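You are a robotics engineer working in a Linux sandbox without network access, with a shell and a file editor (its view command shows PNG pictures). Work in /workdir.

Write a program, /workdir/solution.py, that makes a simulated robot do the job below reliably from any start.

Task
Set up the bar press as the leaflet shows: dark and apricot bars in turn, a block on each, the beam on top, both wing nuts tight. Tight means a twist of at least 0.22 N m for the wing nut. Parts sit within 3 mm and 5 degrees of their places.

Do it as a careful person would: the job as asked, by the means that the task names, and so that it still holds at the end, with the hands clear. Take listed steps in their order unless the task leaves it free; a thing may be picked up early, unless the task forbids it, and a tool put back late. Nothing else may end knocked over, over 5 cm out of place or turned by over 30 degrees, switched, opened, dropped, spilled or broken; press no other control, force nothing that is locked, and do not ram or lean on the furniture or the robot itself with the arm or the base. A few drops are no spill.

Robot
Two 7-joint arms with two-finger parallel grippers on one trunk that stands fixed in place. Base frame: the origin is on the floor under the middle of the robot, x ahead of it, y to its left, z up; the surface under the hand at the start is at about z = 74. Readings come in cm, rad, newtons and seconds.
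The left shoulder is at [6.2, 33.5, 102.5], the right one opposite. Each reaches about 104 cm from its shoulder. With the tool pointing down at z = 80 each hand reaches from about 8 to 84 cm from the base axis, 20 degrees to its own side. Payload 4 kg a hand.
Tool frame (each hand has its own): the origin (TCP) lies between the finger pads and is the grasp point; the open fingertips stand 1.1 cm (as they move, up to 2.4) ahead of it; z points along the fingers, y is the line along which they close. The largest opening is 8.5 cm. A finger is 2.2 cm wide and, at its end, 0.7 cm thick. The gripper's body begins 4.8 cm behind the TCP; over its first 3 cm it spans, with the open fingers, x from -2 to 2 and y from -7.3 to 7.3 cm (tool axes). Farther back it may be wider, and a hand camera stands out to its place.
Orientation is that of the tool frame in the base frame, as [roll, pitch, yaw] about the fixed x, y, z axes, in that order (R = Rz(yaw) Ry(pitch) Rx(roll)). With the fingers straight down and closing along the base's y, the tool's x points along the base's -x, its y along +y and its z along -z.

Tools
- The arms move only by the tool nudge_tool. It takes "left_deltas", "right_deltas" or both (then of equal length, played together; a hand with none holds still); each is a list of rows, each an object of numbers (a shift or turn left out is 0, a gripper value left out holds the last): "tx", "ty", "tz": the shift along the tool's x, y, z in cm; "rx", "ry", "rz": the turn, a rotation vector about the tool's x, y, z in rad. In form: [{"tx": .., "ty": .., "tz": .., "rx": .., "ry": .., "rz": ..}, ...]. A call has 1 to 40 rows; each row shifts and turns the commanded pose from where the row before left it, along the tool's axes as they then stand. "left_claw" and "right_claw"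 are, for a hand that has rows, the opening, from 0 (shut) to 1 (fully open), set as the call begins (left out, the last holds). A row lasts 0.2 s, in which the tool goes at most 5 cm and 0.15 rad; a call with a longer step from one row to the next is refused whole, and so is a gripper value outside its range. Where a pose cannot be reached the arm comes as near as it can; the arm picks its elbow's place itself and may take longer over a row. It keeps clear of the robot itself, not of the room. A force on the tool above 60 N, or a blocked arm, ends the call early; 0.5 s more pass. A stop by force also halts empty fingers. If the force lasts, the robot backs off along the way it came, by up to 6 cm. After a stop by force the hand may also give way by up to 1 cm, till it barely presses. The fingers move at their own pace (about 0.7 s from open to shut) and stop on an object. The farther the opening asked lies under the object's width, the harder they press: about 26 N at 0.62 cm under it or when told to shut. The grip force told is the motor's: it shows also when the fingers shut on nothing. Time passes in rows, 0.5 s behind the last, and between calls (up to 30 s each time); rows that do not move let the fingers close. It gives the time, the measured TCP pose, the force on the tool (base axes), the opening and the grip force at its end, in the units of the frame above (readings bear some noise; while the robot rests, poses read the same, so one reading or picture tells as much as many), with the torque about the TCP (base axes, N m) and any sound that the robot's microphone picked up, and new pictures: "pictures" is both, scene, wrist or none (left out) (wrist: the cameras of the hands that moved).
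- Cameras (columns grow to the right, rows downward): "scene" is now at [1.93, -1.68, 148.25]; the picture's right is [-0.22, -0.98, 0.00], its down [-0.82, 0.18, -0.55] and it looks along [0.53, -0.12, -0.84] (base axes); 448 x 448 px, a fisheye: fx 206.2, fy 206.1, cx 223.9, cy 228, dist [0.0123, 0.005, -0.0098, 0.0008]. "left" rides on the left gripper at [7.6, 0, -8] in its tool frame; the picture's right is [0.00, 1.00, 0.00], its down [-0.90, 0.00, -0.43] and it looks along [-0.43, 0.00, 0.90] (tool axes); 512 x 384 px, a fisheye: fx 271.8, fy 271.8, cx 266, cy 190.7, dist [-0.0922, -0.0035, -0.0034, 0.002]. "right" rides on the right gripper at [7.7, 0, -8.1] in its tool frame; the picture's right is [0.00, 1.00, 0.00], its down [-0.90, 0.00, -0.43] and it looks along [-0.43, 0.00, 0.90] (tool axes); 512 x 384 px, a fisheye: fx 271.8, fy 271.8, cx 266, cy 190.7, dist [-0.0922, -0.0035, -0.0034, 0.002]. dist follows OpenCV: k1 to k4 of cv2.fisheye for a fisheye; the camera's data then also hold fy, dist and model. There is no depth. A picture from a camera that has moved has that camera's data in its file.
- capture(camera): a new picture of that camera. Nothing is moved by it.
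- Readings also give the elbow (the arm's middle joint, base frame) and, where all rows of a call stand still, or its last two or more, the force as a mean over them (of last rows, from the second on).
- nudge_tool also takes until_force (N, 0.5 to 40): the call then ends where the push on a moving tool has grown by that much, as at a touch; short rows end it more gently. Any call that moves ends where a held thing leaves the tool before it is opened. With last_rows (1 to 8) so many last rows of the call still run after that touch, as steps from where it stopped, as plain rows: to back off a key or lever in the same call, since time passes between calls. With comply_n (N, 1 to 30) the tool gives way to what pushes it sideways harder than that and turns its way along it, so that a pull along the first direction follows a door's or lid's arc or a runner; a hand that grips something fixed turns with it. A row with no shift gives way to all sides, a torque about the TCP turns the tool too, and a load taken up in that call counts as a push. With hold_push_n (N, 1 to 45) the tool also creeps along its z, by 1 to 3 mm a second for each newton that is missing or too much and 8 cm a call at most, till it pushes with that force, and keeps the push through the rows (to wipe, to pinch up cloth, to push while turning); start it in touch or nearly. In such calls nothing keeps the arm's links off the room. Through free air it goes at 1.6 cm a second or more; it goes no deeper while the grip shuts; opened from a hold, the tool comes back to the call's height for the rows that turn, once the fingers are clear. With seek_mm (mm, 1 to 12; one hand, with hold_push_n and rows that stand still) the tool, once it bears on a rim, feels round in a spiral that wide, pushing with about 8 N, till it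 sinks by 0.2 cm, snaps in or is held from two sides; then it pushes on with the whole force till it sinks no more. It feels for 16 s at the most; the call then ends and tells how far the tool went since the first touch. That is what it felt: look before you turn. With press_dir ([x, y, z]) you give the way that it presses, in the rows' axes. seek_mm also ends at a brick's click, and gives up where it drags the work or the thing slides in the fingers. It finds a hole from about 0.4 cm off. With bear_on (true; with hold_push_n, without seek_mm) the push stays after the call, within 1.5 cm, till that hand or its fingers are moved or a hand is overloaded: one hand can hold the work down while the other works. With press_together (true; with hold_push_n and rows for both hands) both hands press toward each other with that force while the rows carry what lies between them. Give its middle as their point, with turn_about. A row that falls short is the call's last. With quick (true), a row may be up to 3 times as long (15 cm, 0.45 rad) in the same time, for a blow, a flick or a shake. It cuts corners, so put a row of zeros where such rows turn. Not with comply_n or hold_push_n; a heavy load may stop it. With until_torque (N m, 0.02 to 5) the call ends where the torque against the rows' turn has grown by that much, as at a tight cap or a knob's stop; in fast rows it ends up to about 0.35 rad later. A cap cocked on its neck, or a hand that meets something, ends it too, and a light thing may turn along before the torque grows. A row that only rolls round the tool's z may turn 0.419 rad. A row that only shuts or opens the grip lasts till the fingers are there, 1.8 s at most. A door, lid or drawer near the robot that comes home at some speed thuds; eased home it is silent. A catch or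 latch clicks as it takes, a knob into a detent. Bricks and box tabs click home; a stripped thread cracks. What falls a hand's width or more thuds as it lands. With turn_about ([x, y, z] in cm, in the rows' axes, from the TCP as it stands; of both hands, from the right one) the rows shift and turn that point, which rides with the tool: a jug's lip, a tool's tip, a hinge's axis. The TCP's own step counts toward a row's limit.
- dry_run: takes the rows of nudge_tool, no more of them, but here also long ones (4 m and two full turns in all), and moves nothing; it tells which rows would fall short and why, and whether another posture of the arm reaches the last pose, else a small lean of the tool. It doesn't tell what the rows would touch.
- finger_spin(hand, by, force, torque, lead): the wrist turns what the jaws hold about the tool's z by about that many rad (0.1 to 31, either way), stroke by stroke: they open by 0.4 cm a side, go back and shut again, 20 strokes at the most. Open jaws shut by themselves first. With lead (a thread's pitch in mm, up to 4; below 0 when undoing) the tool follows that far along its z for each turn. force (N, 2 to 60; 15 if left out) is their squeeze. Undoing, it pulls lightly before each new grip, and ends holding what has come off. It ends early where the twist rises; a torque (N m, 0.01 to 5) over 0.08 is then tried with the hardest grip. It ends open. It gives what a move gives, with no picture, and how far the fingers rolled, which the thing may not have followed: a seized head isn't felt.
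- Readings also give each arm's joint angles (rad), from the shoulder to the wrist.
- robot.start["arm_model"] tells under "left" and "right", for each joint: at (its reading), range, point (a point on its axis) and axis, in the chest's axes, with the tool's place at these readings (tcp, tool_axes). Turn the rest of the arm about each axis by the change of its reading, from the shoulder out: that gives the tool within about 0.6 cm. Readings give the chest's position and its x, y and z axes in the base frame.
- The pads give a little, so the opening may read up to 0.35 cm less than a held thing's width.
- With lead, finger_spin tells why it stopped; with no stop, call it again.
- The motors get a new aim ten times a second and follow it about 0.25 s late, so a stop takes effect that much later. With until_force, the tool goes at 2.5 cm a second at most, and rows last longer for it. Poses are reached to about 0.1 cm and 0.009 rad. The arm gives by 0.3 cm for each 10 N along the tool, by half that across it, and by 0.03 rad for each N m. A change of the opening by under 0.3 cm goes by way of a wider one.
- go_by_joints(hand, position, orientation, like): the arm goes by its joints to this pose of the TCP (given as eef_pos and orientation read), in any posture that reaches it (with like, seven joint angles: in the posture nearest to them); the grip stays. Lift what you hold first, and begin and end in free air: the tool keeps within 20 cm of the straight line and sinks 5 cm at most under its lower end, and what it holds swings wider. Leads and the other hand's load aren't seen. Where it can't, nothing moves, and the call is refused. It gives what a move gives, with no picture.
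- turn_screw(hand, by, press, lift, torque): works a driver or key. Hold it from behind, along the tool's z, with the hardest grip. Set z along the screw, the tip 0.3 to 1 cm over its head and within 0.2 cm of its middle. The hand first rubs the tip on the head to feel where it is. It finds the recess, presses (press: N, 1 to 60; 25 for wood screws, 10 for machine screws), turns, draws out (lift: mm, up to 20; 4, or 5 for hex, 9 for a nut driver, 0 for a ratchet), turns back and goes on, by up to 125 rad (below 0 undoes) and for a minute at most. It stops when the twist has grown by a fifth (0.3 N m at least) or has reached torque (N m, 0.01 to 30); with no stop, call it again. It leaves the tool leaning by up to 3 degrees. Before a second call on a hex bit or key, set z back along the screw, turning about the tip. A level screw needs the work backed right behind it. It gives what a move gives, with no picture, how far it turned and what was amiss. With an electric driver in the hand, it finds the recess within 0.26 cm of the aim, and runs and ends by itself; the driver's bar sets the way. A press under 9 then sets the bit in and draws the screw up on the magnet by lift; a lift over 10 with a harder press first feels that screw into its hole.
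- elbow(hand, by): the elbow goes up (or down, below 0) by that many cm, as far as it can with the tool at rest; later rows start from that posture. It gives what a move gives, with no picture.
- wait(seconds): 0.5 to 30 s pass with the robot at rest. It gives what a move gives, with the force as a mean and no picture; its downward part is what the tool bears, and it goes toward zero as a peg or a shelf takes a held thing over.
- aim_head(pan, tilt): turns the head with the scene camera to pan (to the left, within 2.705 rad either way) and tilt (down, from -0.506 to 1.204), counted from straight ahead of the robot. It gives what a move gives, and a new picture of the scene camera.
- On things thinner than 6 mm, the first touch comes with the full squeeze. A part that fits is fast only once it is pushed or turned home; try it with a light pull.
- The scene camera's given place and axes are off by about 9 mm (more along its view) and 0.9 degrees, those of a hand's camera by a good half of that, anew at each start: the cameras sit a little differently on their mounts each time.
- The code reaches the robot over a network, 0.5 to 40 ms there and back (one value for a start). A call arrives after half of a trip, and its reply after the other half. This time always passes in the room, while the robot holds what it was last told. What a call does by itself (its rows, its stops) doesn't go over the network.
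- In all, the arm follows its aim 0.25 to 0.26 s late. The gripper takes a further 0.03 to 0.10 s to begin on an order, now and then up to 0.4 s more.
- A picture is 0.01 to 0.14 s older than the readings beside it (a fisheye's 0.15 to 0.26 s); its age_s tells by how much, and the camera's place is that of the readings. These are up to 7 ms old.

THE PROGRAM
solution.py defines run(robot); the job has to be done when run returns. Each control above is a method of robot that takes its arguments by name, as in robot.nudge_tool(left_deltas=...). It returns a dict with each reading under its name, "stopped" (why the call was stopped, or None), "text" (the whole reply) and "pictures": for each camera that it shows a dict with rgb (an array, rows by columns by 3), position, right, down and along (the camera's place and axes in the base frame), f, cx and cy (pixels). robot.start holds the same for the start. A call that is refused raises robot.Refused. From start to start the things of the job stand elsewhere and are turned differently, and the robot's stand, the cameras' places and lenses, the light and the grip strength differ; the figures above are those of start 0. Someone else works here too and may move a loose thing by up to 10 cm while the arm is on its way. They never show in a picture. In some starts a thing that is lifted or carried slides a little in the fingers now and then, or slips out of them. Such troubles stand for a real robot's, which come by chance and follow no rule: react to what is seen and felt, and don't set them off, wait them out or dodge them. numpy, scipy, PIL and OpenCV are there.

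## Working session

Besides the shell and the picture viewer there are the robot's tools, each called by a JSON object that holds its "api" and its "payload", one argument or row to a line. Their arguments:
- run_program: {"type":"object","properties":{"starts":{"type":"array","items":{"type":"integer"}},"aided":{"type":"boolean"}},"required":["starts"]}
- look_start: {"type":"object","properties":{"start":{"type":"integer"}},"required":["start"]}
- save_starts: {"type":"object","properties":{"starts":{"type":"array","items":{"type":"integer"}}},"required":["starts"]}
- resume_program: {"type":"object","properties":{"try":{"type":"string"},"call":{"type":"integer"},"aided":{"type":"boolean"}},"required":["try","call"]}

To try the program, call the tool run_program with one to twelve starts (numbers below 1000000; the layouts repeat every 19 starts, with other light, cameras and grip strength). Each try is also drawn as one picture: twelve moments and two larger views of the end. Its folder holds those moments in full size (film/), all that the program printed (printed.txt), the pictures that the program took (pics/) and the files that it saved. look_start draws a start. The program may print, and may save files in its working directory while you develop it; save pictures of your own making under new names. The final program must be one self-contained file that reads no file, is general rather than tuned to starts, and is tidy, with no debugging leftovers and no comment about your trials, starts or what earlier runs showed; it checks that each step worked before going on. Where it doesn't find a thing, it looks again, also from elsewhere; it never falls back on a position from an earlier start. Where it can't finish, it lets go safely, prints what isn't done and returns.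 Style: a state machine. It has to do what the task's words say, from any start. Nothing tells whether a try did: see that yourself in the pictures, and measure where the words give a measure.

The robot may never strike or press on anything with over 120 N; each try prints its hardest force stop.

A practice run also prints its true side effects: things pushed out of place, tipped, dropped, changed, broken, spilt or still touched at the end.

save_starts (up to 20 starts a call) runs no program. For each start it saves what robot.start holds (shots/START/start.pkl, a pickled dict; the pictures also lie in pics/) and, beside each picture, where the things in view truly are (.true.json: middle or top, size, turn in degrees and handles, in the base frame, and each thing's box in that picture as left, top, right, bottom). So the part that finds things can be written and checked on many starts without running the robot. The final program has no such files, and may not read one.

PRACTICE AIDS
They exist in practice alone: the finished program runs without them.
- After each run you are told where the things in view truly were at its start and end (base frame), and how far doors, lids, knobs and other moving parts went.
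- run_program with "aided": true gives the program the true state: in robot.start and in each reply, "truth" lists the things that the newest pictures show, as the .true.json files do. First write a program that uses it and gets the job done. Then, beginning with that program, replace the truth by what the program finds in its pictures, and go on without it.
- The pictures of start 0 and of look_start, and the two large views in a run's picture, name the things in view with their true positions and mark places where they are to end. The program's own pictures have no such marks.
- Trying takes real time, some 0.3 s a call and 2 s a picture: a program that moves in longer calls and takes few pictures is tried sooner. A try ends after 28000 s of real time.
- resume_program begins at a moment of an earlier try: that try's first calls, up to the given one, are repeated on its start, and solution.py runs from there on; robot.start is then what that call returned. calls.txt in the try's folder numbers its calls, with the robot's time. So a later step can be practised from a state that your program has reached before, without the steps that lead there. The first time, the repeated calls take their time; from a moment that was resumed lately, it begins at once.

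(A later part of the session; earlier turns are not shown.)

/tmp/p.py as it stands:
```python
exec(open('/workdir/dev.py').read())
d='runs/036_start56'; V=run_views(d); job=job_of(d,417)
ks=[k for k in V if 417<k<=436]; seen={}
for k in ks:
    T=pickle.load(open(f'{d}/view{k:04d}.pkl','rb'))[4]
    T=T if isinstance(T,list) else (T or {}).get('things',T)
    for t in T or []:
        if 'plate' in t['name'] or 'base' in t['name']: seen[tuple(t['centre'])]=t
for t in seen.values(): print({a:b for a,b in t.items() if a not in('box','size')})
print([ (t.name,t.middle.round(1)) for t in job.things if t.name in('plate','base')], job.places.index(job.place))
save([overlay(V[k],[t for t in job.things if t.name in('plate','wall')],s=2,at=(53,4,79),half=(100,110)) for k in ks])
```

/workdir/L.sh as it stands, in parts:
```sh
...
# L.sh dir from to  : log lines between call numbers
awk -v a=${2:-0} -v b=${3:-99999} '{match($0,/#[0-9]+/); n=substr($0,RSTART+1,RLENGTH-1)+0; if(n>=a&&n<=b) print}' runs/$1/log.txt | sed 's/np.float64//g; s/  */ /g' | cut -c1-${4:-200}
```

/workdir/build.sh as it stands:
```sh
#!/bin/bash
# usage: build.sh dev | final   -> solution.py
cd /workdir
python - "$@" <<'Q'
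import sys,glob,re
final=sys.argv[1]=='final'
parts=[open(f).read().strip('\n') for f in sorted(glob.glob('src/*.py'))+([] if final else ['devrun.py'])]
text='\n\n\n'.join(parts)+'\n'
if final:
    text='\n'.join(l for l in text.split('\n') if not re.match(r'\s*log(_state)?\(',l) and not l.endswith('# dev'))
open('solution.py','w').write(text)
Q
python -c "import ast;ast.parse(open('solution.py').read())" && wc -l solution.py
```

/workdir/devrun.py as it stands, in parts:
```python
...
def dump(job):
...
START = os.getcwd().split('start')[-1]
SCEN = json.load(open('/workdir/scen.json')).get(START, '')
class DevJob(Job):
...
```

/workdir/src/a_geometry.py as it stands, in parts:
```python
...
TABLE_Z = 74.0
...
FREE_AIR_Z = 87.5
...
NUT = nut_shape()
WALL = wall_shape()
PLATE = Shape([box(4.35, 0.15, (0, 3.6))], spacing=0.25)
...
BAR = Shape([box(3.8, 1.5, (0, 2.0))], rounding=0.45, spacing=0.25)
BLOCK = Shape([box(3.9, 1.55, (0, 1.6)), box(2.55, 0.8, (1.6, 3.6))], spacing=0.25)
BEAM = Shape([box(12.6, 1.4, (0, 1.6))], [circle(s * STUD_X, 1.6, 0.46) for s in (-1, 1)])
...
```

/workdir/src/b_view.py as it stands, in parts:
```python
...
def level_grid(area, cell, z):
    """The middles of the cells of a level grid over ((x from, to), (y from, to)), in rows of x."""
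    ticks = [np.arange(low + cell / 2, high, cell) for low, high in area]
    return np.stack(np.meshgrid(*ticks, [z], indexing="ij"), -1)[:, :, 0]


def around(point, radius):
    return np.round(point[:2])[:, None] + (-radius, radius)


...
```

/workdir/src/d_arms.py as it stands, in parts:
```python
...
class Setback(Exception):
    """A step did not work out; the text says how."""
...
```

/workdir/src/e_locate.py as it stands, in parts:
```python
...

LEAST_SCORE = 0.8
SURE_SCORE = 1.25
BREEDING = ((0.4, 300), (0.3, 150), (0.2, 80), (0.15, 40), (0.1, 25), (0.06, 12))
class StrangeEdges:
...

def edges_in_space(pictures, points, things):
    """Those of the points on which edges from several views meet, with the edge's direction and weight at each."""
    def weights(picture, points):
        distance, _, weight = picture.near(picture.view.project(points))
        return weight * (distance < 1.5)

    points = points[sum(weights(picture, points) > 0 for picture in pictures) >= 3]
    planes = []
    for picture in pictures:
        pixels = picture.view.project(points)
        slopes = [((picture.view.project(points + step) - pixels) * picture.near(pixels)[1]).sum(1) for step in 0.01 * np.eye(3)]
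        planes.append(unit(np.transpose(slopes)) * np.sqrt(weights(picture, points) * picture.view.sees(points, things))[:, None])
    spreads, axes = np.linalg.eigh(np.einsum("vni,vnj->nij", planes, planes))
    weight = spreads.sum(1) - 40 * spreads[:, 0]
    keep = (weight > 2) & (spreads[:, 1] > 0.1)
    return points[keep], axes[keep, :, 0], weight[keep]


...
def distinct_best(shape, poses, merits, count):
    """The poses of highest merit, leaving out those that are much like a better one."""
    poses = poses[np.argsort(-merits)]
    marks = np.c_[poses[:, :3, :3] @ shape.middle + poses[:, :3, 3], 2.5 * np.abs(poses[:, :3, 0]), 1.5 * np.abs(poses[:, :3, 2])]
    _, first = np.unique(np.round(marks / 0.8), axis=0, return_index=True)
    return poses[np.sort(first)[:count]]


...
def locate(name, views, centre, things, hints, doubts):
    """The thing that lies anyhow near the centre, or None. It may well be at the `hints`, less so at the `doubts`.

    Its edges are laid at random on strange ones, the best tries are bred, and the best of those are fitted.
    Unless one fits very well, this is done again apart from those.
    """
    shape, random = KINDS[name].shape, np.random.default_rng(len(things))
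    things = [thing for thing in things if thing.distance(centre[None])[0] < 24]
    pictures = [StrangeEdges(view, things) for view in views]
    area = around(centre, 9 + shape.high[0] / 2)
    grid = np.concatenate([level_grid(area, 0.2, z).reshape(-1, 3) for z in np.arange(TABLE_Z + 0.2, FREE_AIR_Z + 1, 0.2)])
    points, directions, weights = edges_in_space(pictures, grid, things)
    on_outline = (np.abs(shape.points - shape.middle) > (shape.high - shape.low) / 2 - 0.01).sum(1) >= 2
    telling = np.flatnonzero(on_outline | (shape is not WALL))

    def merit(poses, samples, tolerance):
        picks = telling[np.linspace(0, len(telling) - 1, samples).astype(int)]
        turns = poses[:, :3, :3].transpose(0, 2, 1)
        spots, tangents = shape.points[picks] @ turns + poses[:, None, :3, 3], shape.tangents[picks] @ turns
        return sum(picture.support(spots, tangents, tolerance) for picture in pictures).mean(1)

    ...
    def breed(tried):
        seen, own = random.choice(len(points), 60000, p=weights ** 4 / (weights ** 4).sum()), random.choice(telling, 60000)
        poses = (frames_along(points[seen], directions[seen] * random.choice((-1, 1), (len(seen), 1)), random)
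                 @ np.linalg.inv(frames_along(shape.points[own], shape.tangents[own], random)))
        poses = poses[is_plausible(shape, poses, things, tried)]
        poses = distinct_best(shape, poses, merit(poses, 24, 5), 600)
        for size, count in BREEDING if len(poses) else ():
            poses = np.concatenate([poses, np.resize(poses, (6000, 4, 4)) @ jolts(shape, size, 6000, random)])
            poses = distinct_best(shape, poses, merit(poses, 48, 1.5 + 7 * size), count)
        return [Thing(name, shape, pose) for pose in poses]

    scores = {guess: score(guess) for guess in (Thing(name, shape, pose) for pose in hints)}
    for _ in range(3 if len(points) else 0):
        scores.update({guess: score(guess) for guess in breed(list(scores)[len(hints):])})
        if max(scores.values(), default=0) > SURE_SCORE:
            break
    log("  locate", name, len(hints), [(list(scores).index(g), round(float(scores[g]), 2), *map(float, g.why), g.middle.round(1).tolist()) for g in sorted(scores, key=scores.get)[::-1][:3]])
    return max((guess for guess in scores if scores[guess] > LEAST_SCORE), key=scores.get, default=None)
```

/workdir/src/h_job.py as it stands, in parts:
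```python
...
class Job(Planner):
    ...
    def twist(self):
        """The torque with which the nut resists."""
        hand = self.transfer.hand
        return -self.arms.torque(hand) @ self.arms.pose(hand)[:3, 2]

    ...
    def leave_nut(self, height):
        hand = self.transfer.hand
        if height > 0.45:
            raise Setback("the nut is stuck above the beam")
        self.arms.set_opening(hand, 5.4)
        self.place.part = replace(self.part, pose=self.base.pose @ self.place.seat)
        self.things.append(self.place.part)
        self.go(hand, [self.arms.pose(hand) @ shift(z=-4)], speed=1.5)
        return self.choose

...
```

```bash
sleep 570; cat /tmp/a.txt /tmp/b.txt | wc -l; grep -hv "ok -> ok" /tmp/a.txt /tmp/b.txt | cut -c1-200
```

```text
75
036_start56 417 plate WRONG -> ok 27s 1.44 (14, 1.45, 0.67, 2.62, 0.0, [52.2, 6.9, 79.7]) [[52.4, 6.4, 79.6]]
036_start56 569 plate none -> none 30s -0.24 (24, -0.12, 0.37, 1.71, 0.0, [33.6, -20.2, 75.6]) []
036_start56 620 plate none -> none 26s -0.02 (25, 0.06, 0.4, 2.18, 0.0, [58.2, -36.4, 77.7]) []
036_start56 661 plate none -> none 31s -0.15 (5, -0.16, 0.42, 1.4, 0.0, [58.0, -35.1, 77.3]) []
036_start56 683 plate WRONG -> WRONG 20s 1.02 (0, 1.03, 0.59, 1.46, 0.0, [58.4, -37.2, 77.1]) []
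036_start56 708 plate WRONG -> WRONG 22s 1.04 (10, 1.03, 0.51, 1.72, 0.0, [63.1, -42.8, 77.5]) []
036_start56 735 plate none -> none 20s -1.02 (28, -0.84, -0.3, 1.51, 0.0, [57.8, -35.6, 75.3]) []
036_start56 776 plate none -> WRONG 25s -0.02 (31, 0.99, 0.55, 1.48, 0.0, [63.8, -42.2, 77.2]) []
036_start56 798 plate none -> none 17s -0.4 (17, -0.37, 0.33, 1.0, 0.0, [59.3, -46.1, 76.4]) []
036_start56 819 plate WRONG -> WRONG 23s 0.92 (30, 0.92, 0.47, 1.49, 0.0, [58.7, -37.3, 77.2]) []
036_start56 867 plate none -> none 23s -0.07 (31, -0.52, 0.0, 1.6, 0.0, [58.0, -31.5, 76.3]) []
036_start56 909 plate none -> WRONG 24s -0.14 (5, 0.82, 0.48, 1.14, 0.0, [61.0, -41.3, 79.7]) []
036_start38 329 wall none -> none 32s -0.47 (24, -0.33, 0.3, 1.23, 0.0, [33.0, -4.8, 76.3]) []
036_start38 371 wall none -> none 29s -0.25 (28, -0.15, 0.45, 1.32, 0.0, [33.7, 4.4, 74.7]) []
036_start38 414 wall none -> none 24s -0.38 (25, -0.35, 0.2, 1.51, 0.0, [57.5, -0.4, 83.3]) []
036_start38 436 wall none -> none 21s -0.97 (19, -2.1, -1.45, 1.16, 0.0, [62.7, 19.0, 79.6]) []
036_start38 458 wall none -> none 29s -0.72 (20, -0.63, -0.13, 1.66, 0.0, [18.5, -15.8, 75.4]) []
036_start38 481 wall none -> none 22s -0.55 (0, -0.55, 0.2, 0.84, 0.0, [61.8, -9.2, 79.4]) []
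036_start38 522 wall none -> none 23s -0.34 (19, -0.3, 0.27, 1.43, 0.0, [33.1, -0.8, 76.4]) []
036_start38 544 wall none -> none 25s -1.88 (18, -0.31, 0.29, 1.31, 0.0, [32.5, -12.9, 76.4]) []
036_start57 251 plate WRONG -> WRONG 8s 1.26 (4, 1.26, 0.68, 1.94, 0.0, [47.9, 18.7, 79.7]) [[46.0, 18.8, 78.6]]
036_start57 542 plate none -> none 24s -0.2 (6, -0.19, 0.34, 1.56, 0.0, [48.0, 19.8, 77.3]) []
036_start57 584 plate WRONG -> none 21s 1.05 (16, -0.23, 0.42, 1.16, 0.0, [34.8, 25.8, 74.5]) []
036_start57 612 plate none -> none 24s -0.17 (18, -0.15, 0.38, 1.55, 0.0, [51.4, 17.7, 77.0]) []
036_start57 653 plate WRONG -> WRONG 23s 0.97 (31, 0.82, 0.49, 1.1, 0.0, [34.9, 28.5, 74.7]) []
036_start57 681 plate none -> none 24s -0.14 (24, -0.14, 0.42, 1.45, 0.0, [51.6, 20.0, 76.4]) []
036_start57 722 plate WRONG -> WRONG 20s 1.01 (24, 0.9, 0.49, 1.34, 0.0, [35.0, 29.9, 74.8]) []
036_start57 748 plate none -> WRONG 20s -0.16 (14, 0.92, 0.48, 1.47, 0.0, [55.0, 19.8, 76.4]) []
036_start57 789 plate WRONG -> none 18s 0.97 (23, -0.2, 0.42, 1.26, 0.0, [34.9, 27.1, 74.7]) []
036_start57 815 plate none -> none 18s -0.12 (0, -0.15, 0.41, 1.47, 0.0, [54.9, 17.6, 76.5]) []
036_start57 868 plate WRONG -> WRONG 12s 1.21 (7, 1.26, 0.74, 1.74, 0.0, [81.4, -8.2, 76.1]) []
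036_start57 915 plate WRONG -> WRONG 18s 1.2 (30, 1.2, 0.7, 1.65, 0.0, [81.2, -3.5, 76.2]) [[71.4, -7.0, 77.7]]
036_start52 202 wall WRONG -> WRONG 19s 1.65 (5, 1.65, 0.88, 2.56, 0.0, [44.6, 24.3, 78.0]) []
```

```bash
sleep 420; pgrep -f t29 | wc -l; cat /tmp/a.txt /tmp/b.txt | wc -l; grep -hv "ok -> ok" /tmp/a.txt /tmp/b.txt | grep -v "none -> none" | grep -v "_start5[67]" | cut -c1-200; echo; grep -h "> ok" /tmp/a.txt /tmp/b.txt | sed 's/.*_start//' | sort -t, -k2 -n | head -14 | cut -c1-150
```

```text
2
134
036_start38 566 wall none -> WRONG 24s -0.11 (21, 0.97, 0.51, 1.53, 0.0, [73.9, 12.3, 80.8]) []
036_start52 202 wall WRONG -> WRONG 19s 1.65 (5, 1.65, 0.88, 2.56, 0.0, [44.6, 24.3, 78.0]) []
036_start53 144 wall WRONG -> WRONG 12s 1.61 (8, 1.62, 0.82, 2.66, 0.0, [48.0, 23.9, 75.9]) []

57 186 plate ok -> ok 19s 1.23 (18, 1.23, 0.68, 1.86, 0.0, [56.2, 18.8, 78.6]) [[56.3, 18.7, 78.6]]
57 342 plate ok -> ok 8s 1.26 (2, 1.26, 0.71, 1.82, 0.0, [46.0, 18.8, 78.7]) [[46.0, 18.8, 78.6], [49.7, 18.7, 77.6]]
57 501 plate ok -> ok 11s 1.29 (0, 1.29, 0.73, 1.86, 0.0, [49.7, 18.5, 77.7]) [[49.7, 18.5, 77.6]]
42 141 plate ok -> ok 13s 1.38 (7, 1.38, 0.77, 2.05, 0.0, [52.2, 11.3, 79.8]) [[52.2, 11.3, 79.8]]
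53 213 wall ok -> ok 23s 1.39 (0, 1.39, 0.81, 1.92, 0.0, [51.4, -4.0, 79.0]) [[51.3, -4.0, 79.0]]
56 238 wall ok -> ok 20s 1.66 (10, 1.43, 0.56, 2.91, 0.0, [38.3, 9.4, 75.9]) [[38.4, 9.4, 75.9]]
56 417 plate WRONG -> ok 27s 1.44 (14, 1.45, 0.67, 2.62, 0.0, [52.2, 6.9, 79.7]) [[52.4, 6.4, 79.6]]
56 381 plate ok -> ok 16s 1.45 (5, 1.46, 0.71, 2.5, 0.0, [44.6, 19.8, 77.7]) [[44.5, 19.8, 77.6]]
41 300 plate ok -> ok 11s 1.49 (4, 1.49, 0.8, 2.29, 0.0, [52.2, 2.4, 81.3]) [[52.2, 2.4, 81.3]]
43 167 wall ok -> ok 18s 1.48 (12, 1.49, 0.81, 2.29, 0.0, [44.3, 3.1, 79.5]) [[44.3, 3.1, 79.5]]
43 271 wall ok -> ok 19s 1.51 (1, 1.49, 0.8, 2.3, 0.0, [44.3, 3.1, 79.5]) [[44.3, 3.1, 79.5]]
41 91 wall ok -> ok 16s 1.52 (1, 1.52, 0.81, 2.37, 0.0, [56.4, 31.1, 78.1]) [[56.5, 31.1, 78.1]]
53 449 plate ok -> ok 13s 1.58 (5, 1.57, 0.85, 2.39, 0.0, [47.5, -9.8, 79.8]) [[47.5, -9.8, 79.8]]
41 230 plate ok -> ok 11s 1.58 (5, 1.58, 0.83, 2.49, 0.0, [48.5, 16.8, 79.6]) [[48.5, 16.8, 79.6]]
```

```bash
cd /workdir; grep -H "locate" runs/03[0-4]_start*/log.txt | grep -v "locate wall\|locate plate" | sed 's/runs\///; s/\/log.txt//' | awk -F'[(]' '{print $1 $2}' | cut -c1-130 | sort -k4,5 | head -70
```

```text
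031_start28:[1378s #704]   locate apricot bar 1 [6, 0.9, 0.61, 0.97, [57.0, -0.6, 80.7]), 
031_start28:[1453s #733]   locate apricot bar 2 [13, 1.1, 0.47, 2.1, [56.5, -2.2, 80.8]), 
031_start28:[1603s #799]   locate apricot bar 2 [10, 1.19, 0.58, 2.02, [57.1, 2.1, 80.6]), 
031_start28:[1674s #828]   locate apricot bar 2 [6, 1.02, 0.58, 1.47, [57.0, 6.7, 80.8]), 
031_start28:[1734s #849]   locate apricot bar 1 [0, 1.44, 0.81, 2.07, [75.4, -8.1, 75.8]), 
031_start28:[1855s #913]   locate apricot bar 0 [10, -0.91, -0.43, 1.76, [81.5, -5.9, 79.8]), 
031_start32:[657s #357]   locate apricot bar 3 [6, 1.38, 0.86, 1.72, [60.5, -15.2, 77.5]), 
031_start32:[914s #473]   locate apricot bar 1 [1, 1.64, 0.83, 2.72, [40.4, 36.5, 76.4]), 
034_start26:[1068s #616]   locate beam 1 [2, 1.77, 0.86, 3.02, 0.0, [36.4, 19.7, 76.2]), 
034_start36:[968s #585]   locate beam 1 [0, 1.93, 0.92, 3.35, 0.0, [28.8, 1.3, 76.2]), 
030_start24:[176s #82]   locate beam 2 [10, 1.95, 0.96, 3.27, [51.8, 4.0, 76.1]), 
031_start19:[1147s #636]   locate block 1 [1, 1.71, 0.81, 2.98, [40.3, -41.6, 77.3]), 
031_start19:[1212s #665]   locate block 1 [1, 1.52, 0.75, 2.54, [35.7, -37.1, 76.9]), 
031_start19:[1378s #747]   locate block 1 [0, 1.7, 0.8, 2.99, [55.6, -51.3, 75.6]), 
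031_start19:[944s #530]   locate block 1 [3, 1.58, 0.8, 2.6, [35.1, -23.2, 77.3]), 
031_start28:[2125s #1062]   locate block 1 [3, 1.58, 0.79, 2.63, [71.1, -26.1, 75.9]), 
031_start28:[2329s #1166]   locate block 1 [0, 1.31, 0.81, 1.67, [76.3, -8.1, 75.4]), 
031_start29:[1052s #602]   locate block 1 [7, 1.71, 0.86, 2.82, [36.9, -33.1, 77.2]), 
031_start29:[937s #543]   locate block 1 [0, 1.7, 0.83, 2.88, [29.6, -26.9, 77.2]), 
031_start32:[1200s #622]   locate block 1 [5, 1.66, 0.82, 2.81, [44.3, -17.1, 77.2]), 
034_start20:[768s #469]   locate block 1 [0, 1.72, 0.88, 2.79, 0.0, [53.8, -55.2, 75.7]), 
031_start32:[1030s #536]   locate block 3 [6, 1.19, 0.72, 1.56, [56.9, 6.7, 82.1]), 
031_start28:[1088s #565]   locate dark bar 1 [0, -1.26, -0.43, 0.56, [66.2, 25.0, 75.0]), 
031_start28:[1215s #620]   locate dark bar 1 [10, -0.33, 0.33, 1.12, [52.6, 24.4, 76.2]), 
031_start28:[881s #480]   locate dark bar 1 [0, -0.43, 0.45, 0.39, [43.9, 25.5, 75.4]), 
031_start31:[609s #362]   locate dark bar 1 [0, 1.24, 0.66, 1.92, [49.7, -43.2, 75.0]), 
031_start32:[552s #311]   locate dark bar 3 [0, 1.08, 0.83, 0.82, [56.7, 6.5, 78.8]), 
031_start32:[796s #423]   locate dark bar 1 [0, 0.82, 0.61, 0.71, [56.7, -0.8, 78.7]), 
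034_start50:[528s #316]   locate dark bar 1 [11, 1.44, 0.78, 2.21, 0.0, [59.3, -8.9, 76.6]), 
031_start28:[2984s #1467]   locate nut 0 [7, 1.17, 0.69, 1.61, [38.0, -43.9, 74.9]), 
031_start28:[3065s #1520]   locate nut 0 [1, 1.17, 0.68, 1.63, [38.0, -43.8, 74.9]), 
031_start28:[3107s #1541]   locate nut 0 [7, 1.19, 0.69, 1.69, [38.0, -43.8, 74.9]), 
031_start28:[3149s #1562]   locate nut 0 [6, 1.21, 0.7, 1.7, [38.0, -43.8, 74.9]), 
031_start28:[3229s #1615]   locate nut 0 [8, 1.18, 0.67, 1.7, [38.0, -43.8, 74.9]), 
031_start28:[3276s #1636]   locate nut 0 [6, 1.17, 0.68, 1.64, [38.0, -43.8, 74.9]), 
031_start28:[3322s #1657]   locate nut 0 [11, 1.19, 0.69, 1.68, [38.0, -43.8, 74.9]), 
031_start28:[3406s #1710]   locate nut 0 [6, 1.18, 0.69, 1.65, [38.0, -43.8, 74.9]), 
031_start28:[3455s #1731]   locate nut 0 [2, 1.2, 0.7, 1.67, [38.0, -43.9, 74.9]), 
031_start29:[1404s #779]   locate nut 0 [11, 1.04, 0.59, 1.51, [36.8, -38.5, 74.9]), 
032_start10:[146s #61]   locate nut 0 [8, 1.15, 0.62, 1.77, [37.9, -39.1, 74.9]), 
032_start10:[246s #95]   locate nut 0 [4, 1.14, 0.6, 1.77, [38.0, -39.1, 74.9]), 
032_start10:[348s #131]   locate nut 0 [10, 1.15, 0.62, 1.77, [38.0, -39.1, 74.9]), 
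032_start10:[438s #162]   locate nut 0 [8, 1.16, 0.64, 1.74, [38.0, -39.1, 74.9]), 
032_start10:[535s #196]   locate nut 0 [5, 1.12, 0.6, 1.74, [38.0, -39.1, 74.9]), 
032_start10:[630s #230]   locate nut 0 [11, 1.14, 0.62, 1.77, [38.0, -39.1, 74.9]), 
032_start10:[730s #266]   locate nut 0 [2, 1.13, 0.59, 1.8, [38.0, -39.1, 74.9]), 
032_start12:[152s #64]   locate nut 0 [6, 1.15, 0.65, 1.65, [57.8, -44.5, 75.0]), 
032_start12:[244s #103]   locate nut 0 [10, 1.21, 0.65, 1.85, [42.1, -8.1, 76.4]), 
032_start12:[344s #143]   locate nut 0 [6, 1.13, 0.61, 1.72, [42.6, -8.9, 76.4]), 
032_start12:[427s #168]   locate nut 0 [5, 1.21, 0.68, 1.78, [42.6, -8.9, 76.4]), 
032_start12:[511s #193]   locate nut 0 [5, 1.22, 0.67, 1.81, [42.6, -8.9, 76.3]), 
032_start12:[595s #217]   locate nut 0 [9, 1.18, 0.65, 1.75, [42.6, -8.9, 76.3]), 
032_start12:[676s #241]   locate nut 0 [8, 1.2, 0.67, 1.77, [42.6, -8.9, 76.3]), 
032_start12:[761s #266]   locate nut 0 [8, 1.18, 0.68, 1.68, [42.6, -8.9, 76.4]), 
032_start29:[149s #63]   locate nut 0 [0, 1.11, 0.59, 1.73, [38.0, -39.0, 74.9]), 
032_start29:[247s #106]   locate nut 0 [7, 1.21, 0.64, 1.9, [33.5, -3.7, 76.4]), 
032_start29:[340s #146]   locate nut 0 [7, 1.19, 0.64, 1.82, [33.5, -3.7, 76.4]), 
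032_start29:[427s #185]   locate nut 0 [0, 1.08, 0.61, 1.55, [34.0, -3.2, 76.3]), 
032_start29:[508s #210]   locate nut 0 [5, 1.01, 0.57, 1.47, [34.0, -3.2, 76.3]), 
032_start29:[591s #235]   locate nut 0 [0, 1.02, 0.58, 1.48, [34.0, -3.3, 76.3]), 
032_start29:[671s #260]   locate nut 0 [2, 1.05, 0.6, 1.52, [34.0, -3.2, 76.3]), 
032_start29:[755s #285]   locate nut 0 [6, 1.07, 0.6, 1.57, [34.0, -3.2, 76.3]), 
032_start31:[152s #64]   locate nut 0 [6, 1.19, 0.67, 1.73, [57.7, -44.5, 75.1]), 
032_start31:[255s #102]   locate nut 0 [1, 1.18, 0.65, 1.74, [58.0, -44.9, 75.1]), 
032_start31:[549s #221]   locate nut 0 [1, 1.17, 0.63, 1.78, [42.3, -8.7, 76.4]), 
032_start31:[635s #246]   locate nut 0 [4, 1.15, 0.63, 1.74, [42.3, -8.7, 76.4]), 
032_start31:[721s #271]   locate nut 0 [10, 1.13, 0.63, 1.67, [42.3, -8.7, 76.4]), 
030_start24:[563s #265]   locate nut 1 [8, 1.37, 0.81, 1.89, [24.8, 3.0, 76.4]), 
031_start28:[2698s #1342]   locate nut 1 [5, 1.34, 0.77, 1.92, [40.7, 3.0, 76.4]), 
031_start29:[1470s #809]   locate nut 1 [7, 1.17, 0.64, 1.77, [36.8, -39.0, 74.9]), 
```

```bash
cd /workdir; grep -H -B1 "> reach_seat" runs/03*_start*/log.txt | grep locate | sed 's/runs\///; s/\/log.txt//' | awk -F'[(]' '{print $1 $2}' | cut -c1-130; grep -H "locate plate\|locate wall" runs/03[0-4]_start*/log.txt | sed 's/runs\///; s/\/log.txt//' | awk -F'[(]' '{print $1 $2}' | cut -c1-130; pgrep -f t29 | wc -l;  grep -hv "ok -> ok" /tmp/a.txt /tmp/b.txt | grep -v "none -> none" | grep -v "_start5[67]" | cut -c1-200
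```

```text
031_start32-[552s #311]   locate dark bar 3 [0, 1.08, 0.83, 0.82, [56.7, 6.5, 78.8]), 
031_start32-[796s #423]   locate dark bar 1 [0, 0.82, 0.61, 0.71, [56.7, -0.8, 78.7]), 
035_start46-[1028s #465]   locate plate 2 [0, 1.4, 0.8, 2.01, 0.0, [41.8, 9.6, 79.6]), 
035_start51-[578s #284]   locate plate 1 [4, 1.41, 0.8, 2.02, 0.0, [56.8, 4.6, 79.6]), 
030_start21:[192s #91]   locate wall 2 [8, 1.44, 0.81, 2.12, [52.3, 11.2, 79.5]), 
030_start21:[540s #250]   locate wall 0 [3, -0.19, 0.42, 1.29, [33.9, 27.9, 77.6]), 
030_start21:[639s #294]   locate wall 0 [4, -2.74, -2.11, 1.23, [47.4, 16.9, 84.7]), 
030_start21:[725s #336]   locate wall 0 [5, -0.16, 0.33, 1.7, [58.3, 32.4, 79.6]), 
030_start21:[783s #358]   locate wall 0 [0, -0.62, 0.09, 0.96, [60.7, 32.3, 76.8]), 
030_start21:[849s #381]   locate wall 0 [5, -1.38, -0.86, 1.62, [17.6, 24.8, 75.6]), 
030_start21:[905s #403]   locate wall 0 [11, -0.79, -0.22, 1.44, [63.5, 35.8, 77.2]), 
030_start21:[992s #445]   locate wall 0 [10, -0.18, 0.36, 1.52, [47.9, 53.4, 77.4]), 
030_start21:[1046s #466]   locate wall 0 [8, -0.27, 0.24, 1.65, [33.8, 25.0, 77.5]), 
030_start25:[289s #146]   locate wall 0 [10, 1.94, 0.89, 3.5, [54.1, 27.5, 77.5]), 
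030_start25:[354s #173]   locate wall 0 [9, 1.91, 0.89, 3.39, [54.1, 27.5, 77.5]), 
030_start25:[459s #224]   locate wall 0 [7, 1.91, 0.88, 3.43, [54.1, 27.5, 77.5]), 
030_start25:[519s #245]   locate wall 0 [1, 1.89, 0.87, 3.42, [54.1, 27.5, 77.5]), 
030_start25:[576s #266]   locate wall 0 [2, 1.91, 0.9, 3.38, [54.1, 27.5, 77.5]), 
030_start25:[672s #317]   locate wall 0 [2, 1.92, 0.89, 3.44, [54.1, 27.4, 77.5]), 
030_start25:[731s #338]   locate wall 0 [3, 1.89, 0.87, 3.39, [54.1, 27.5, 77.5]), 
030_start25:[787s #359]   locate wall 0 [6, 1.92, 0.9, 3.42, [54.1, 27.5, 77.5]), 
030_start25:[884s #410]   locate wall 0 [0, 1.87, 0.86, 3.38, [54.1, 27.5, 77.5]), 
030_start25:[941s #431]   locate wall 0 [8, 1.93, 0.89, 3.47, [54.1, 27.5, 77.5]), 
030_start25:[998s #452]   locate wall 0 [5, 1.92, 0.89, 3.45, [54.1, 27.5, 77.5]), 
031_start19:[191s #91]   locate wall 2 [0, 1.43, 0.78, 2.15, [61.7, -0.2, 79.5]), 
031_start27:[330s #191]   locate wall 1 [1, 1.55, 0.77, 2.6, [53.2, -1.5, 78.7]), 
031_start27:[557s #309]   locate plate 1 [0, 1.47, 0.8, 2.23, [32.8, 28.5, 77.6]), 
031_start27:[708s #386]   locate plate 1 [0, 1.47, 0.81, 2.22, [25.9, 28.5, 77.5]), 
031_start28:[165s #75]   locate wall 2 [7, 1.37, 0.78, 1.98, [52.3, 0.9, 79.5]), 
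031_start28:[413s #202]   locate plate 1 [6, 1.45, 0.77, 2.28, [51.2, 23.4, 77.6]), 
031_start44:[176s #81]   locate wall 0 [0, 2.0, 0.93, 3.58, [27.2, -8.6, 75.9]), 
031_start44:[463s #221]   locate plate 1 [4, 1.65, 0.76, 2.97, [35.8, 18.3, 77.9]), 
031_start44:[589s #288]   locate plate 1 [10, 2.09, 0.94, 3.84, [41.4, 18.7, 75.6]), 
031_start44:[649s #309]   locate plate 0 [11, 2.21, 0.96, 4.15, [41.3, 18.7, 75.6]), 
031_start44:[744s #360]   locate plate 0 [9, 2.18, 0.95, 4.11, [41.4, 18.7, 75.6]), 
031_start44:[798s #381]   locate plate 0 [4, 2.19, 0.96, 4.1, [41.3, 18.7, 75.5]), 
031_start44:[854s #402]   locate plate 0 [1, 2.13, 0.92, 4.04, [41.4, 18.7, 75.6]), 
031_start44:[955s #453]   locate plate 0 [1, 2.16, 0.96, 3.99, [41.3, 18.7, 75.5]), 
031_start44:[1015s #474]   locate plate 0 [2, 2.17, 0.95, 4.06, [41.3, 18.7, 75.6]), 
031_start44:[1076s #495]   locate plate 0 [11, 2.19, 0.95, 4.13, [41.3, 18.7, 75.6]), 
031_start44:[1177s #546]   locate plate 0 [4, 2.1, 0.93, 3.92, [41.3, 18.7, 75.6]), 
031_start44:[1231s #567]   locate plate 0 [8, 2.19, 0.96, 4.08, [41.3, 18.7, 75.6]), 
2
036_start38 566 wall none -> WRONG 24s -0.11 (21, 0.97, 0.51, 1.53, 0.0, [73.9, 12.3, 80.8]) []
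036_start52 202 wall WRONG -> WRONG 19s 1.65 (5, 1.65, 0.88, 2.56, 0.0, [44.6, 24.3, 78.0]) []
036_start53 144 wall WRONG -> WRONG 12s 1.61 (8, 1.62, 0.82, 2.66, 0.0, [48.0, 23.9, 75.9]) []
```

```bash
cd /workdir; pkill -f t29.py; python - <<'E'
p='src/e_locate.py'; s=open(p).read()
s=s.replace("LEAST_SCORE = 0.8\n","LEAST_SCORES = {WALL: 1.05, PLATE: 1.05, BEAM: 1.05, BLOCK: 0.8, NUT: 0.8, BAR: 0.74}\n")
s=s.replace("scores[guess] > LEAST_SCORE)","scores[guess] > LEAST_SCORES[shape])")
s=s.replace("SURE_SCORE = 1.25","SURE_SCORE = 1.35")
open(p,'w').write(s)
p='src/h_job.py'; s=open(p).read()
s=s.replace('''            raise Setback("the nut is stuck above the beam")
''','''            raise Setback("the nut is stuck above the beam")
        print(f"A wing nut is tight at {self.twist():.2f} N m.")
''')
open(p,'w').write(s)
import json
json.dump({"58":"0 1 2 3m 4h 5 6","59":"0 1 2m 3 4 5a 6","60":"0 1 2 3h 4 5 6m","61":"0m 1 2l 3 4","62":"0 1m 2 3 4m 5",
"63":"0 1 2 3 4 5 6 7m 8h 9l","64":"0 1 2 3 4 5 7 8 11m 12h","65":"0 1 2 3 4 5 7h 8m 11l","66":"15m 16m 17h","67":"15h 16l 17m","68":"15l 16h 17m","69":"0h 1 2h 3 4"},open('scen.json','w'))
E
sed -i 's/< 2600:/< 2200:/' devrun.py; ./build.sh dev
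```

```text
2335 solution.py
```

{"api": "run_program", "payload": {
  "starts": [58,59,60,61,62,63,64,65,66,67,68,69],
  "aided": true
}}

```text
start 58: the simulator could not run this start; take another

start 59: the simulator could not run this start; take another

start 60: the simulator could not run this start; take another

start 61: the simulator could not run this start; take another

start 62: the simulator could not run this start; take another

start 63: the simulator could not run this start; take another

start 64: the simulator could not run this start; take another

start 65: the simulator could not run this start; take another

start 66: the simulator could not run this start; take another

start 67: the simulator could not run this start; take another

start 68: the simulator could not run this start; take another

start 69: the simulator could not run this start; take another
```

```bash
cd /workdir; ls -d runs/038* 2>/dev/null; ls -la runs/038_start58 2>/dev/null | head; free -m; pgrep -fa python | head
```

```text
runs/038_start58
runs/038_start59
runs/038_start60
runs/038_start61
runs/038_start62
runs/038_start63
runs/038_start64
runs/038_start65
runs/038_start66
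runs/038_start67
runs/038_start68
runs/038_start69
total 14684
drwxr-xr-x   4 agent agent   4096 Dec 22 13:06 .
drwxr-xr-x 141 agent agent   4096 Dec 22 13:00 ..
drwxr-xr-x   2 agent agent   4096 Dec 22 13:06 .link
-rw-r--r--   1 agent agent   3235 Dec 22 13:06 log.txt
-rw-r--r--   1 agent agent    457 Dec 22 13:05 mounts.pkl
drwxr-xr-x   2 agent agent   4096 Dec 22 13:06 pics
-rw-r--r--   1 agent agent      0 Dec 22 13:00 printed.txt
-rw-r--r--   1 agent agent 120115 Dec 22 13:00 solution.py
-rw-r--r--   1 agent agent  11314 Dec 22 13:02 state0039.pkl
               total        used        free      shared  buff/cache   available
Mem:            3984         351        3438          13         433        3633
Swap:              0           0           0
```

{"api": "look_start", "payload": {
  "start": 58
}}

```text
clock: 0.0
left_eef_pos: [45.2, 8.38, 105.13]
left_orientation: [-3.141, 0.0, -3.141]
left_wrist_force: [0.0, 0.4, 0.4]
left_ft_torque: [0.0, 0.02, 0.03]
left_grip_width: 8.51
left_gripper_force: 0.1
left_joint angles: [0.323, 0.4, -0.36, 1.365, 0.14, 1.401, 2.461]
left_elbow: [20.86, 28.58, 141.27]
right_eef_pos: [46.05, -35.67, 103.5]
right_orientation: [-3.142, 0.002, -3.14]
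right_wrist_force: [-0.2, -0.2, 0.5]
right_ft_torque: [0.01, 0.02, 0.02]
right_grip_width: 8.52
right_gripper_force: 0.1
right_joint angles: [0.794, 0.405, 1.239, 1.648, -0.389, 1.37, -2.642]
right_elbow: [18.67, -21.57, 141.11]
chest position: [0.02, -0.01, 102.47]
chest axes: [[1.0, 0.0004, 0.0], [-0.0004, 1.0, 0.0], [0.0, 0.0, 1.0]]
head pan, tilt: [-0.178, 0.963]
pictures: runs/039_start58/pics/000_scene.png, runs/039_start58/pics/000_right.png, runs/039_start58/pics/000_left.png
```

```bash
cd /workdir; for s in 58 59 60 61 62 63 64 65 66 67 68 69; do echo "$s $(stat -c %y runs/038_start$s/log.txt | cut -c12-19) $(tail -1 runs/038_start$s/log.txt | cut -c1-150)"; done; dmesg 2>/dev/null | tail -15
```

```text
58 13:06:28 [217s #120]   closed [ 0.02 -0.01 -0.1 ] [-0.5 -0.2 -0.1] 0.3 25.7
59 13:06:25 [200s #99]   seated [ 1.81 -0.57  2.89] [-2. -1. -5.] [-0.2  0.1  0.4] True 0.98
60 13:06:38 [282s #163] > search
61 13:06:37 [206s #102]   settled (0, 0) [-3.07 -0.17 16.93] [-4. 50.  2.] [ 0.31  0.18 -1.1 ] False 1.01
62 13:06:27 [231s #118] > search
63 13:06:35 [256s #145]   hover 0.87 [-0.02  0.13  0.  ] False
64 13:06:33 [304s #174]   pressed -0.015
65 13:06:38 [230s #127]   wall [-0.11  0.45  0.  ] 2.648
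66 13:06:36 [295s #167]   entered [-0.14 -1.69 23.17] [ 3. -5.  1.] [ 0.9 -0.9 -0.5] True 2.92
67 13:06:25 [220s #107]   pressed 0.027
68 13:06:31 [216s #111]   plan fit right 1.75 0.0 at [42.32  0.54 76.48] tilt 0.0 grip [ 0.   -0.    2.71] [-0.  0. -1.]
69 13:06:22 [226s #117]   plan fit left 1.0 0.012 at [51.4  26.01 78.1 ] tilt 0.0 grip [-0.    0.    5.02] [ 0.  0. -1.]
```

```bash
cd /workdir; python - <<'E'
p='src/e_locate.py'; s=open(p).read()
s=s.replace('''def edges_in_space(pictures, points, things):
    """Those of the points on which edges from several views meet, with the edge's direction and weight at each."""''','''def edges_in_space(pictures, area, things):
    """The points over an area on which edges from several views meet, with the edge's direction and weight at each."""''')
s=s.replace('''    points = points[sum(weights(picture, points) > 0 for picture in pictures) >= 3]
''','''    levels = (level_grid(area, 0.2, z).reshape(-1, 3) for z in np.arange(TABLE_Z + 0.2, FREE_AIR_Z + 1, 0.2))
    points = np.concatenate([level[sum(weights(picture, level) > 0 for picture in pictures) >= 3] for level in levels])
''')
s=s.replace('''    area = around(centre, 9 + shape.high[0] / 2)
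    grid = np.concatenate([level_grid(area, 0.2, z).reshape(-1, 3) for z in np.arange(TABLE_Z + 0.2, FREE_AIR_Z + 1, 0.2)])
    points, directions, weights = edges_in_space(pictures, grid, things)
''','''    points, directions, weights = edges_in_space(pictures, around(centre, 9 + shape.high[0] / 2), things)
''')
s=s.replace('''        poses = distinct_best(shape, poses, merit(poses, 24, 5), 600)
''','''        poses = distinct_best(shape, poses, np.concatenate([merit(some, 24, 5) for some in np.array_split(poses, 8)]), 600)
''')
open(p,'w').write(s)
E
time python /tmp/p.py; ./build.sh dev
```

```text
import 89 MB
[52.21  6.91 79.67]
search plate 233 MB
[46.99 -3.95 76.78]
search wall 237 MB
stock 327 MB
2334 solution.py
real	0m44.126s
user	0m46.970s
sys	0m0.846s
```

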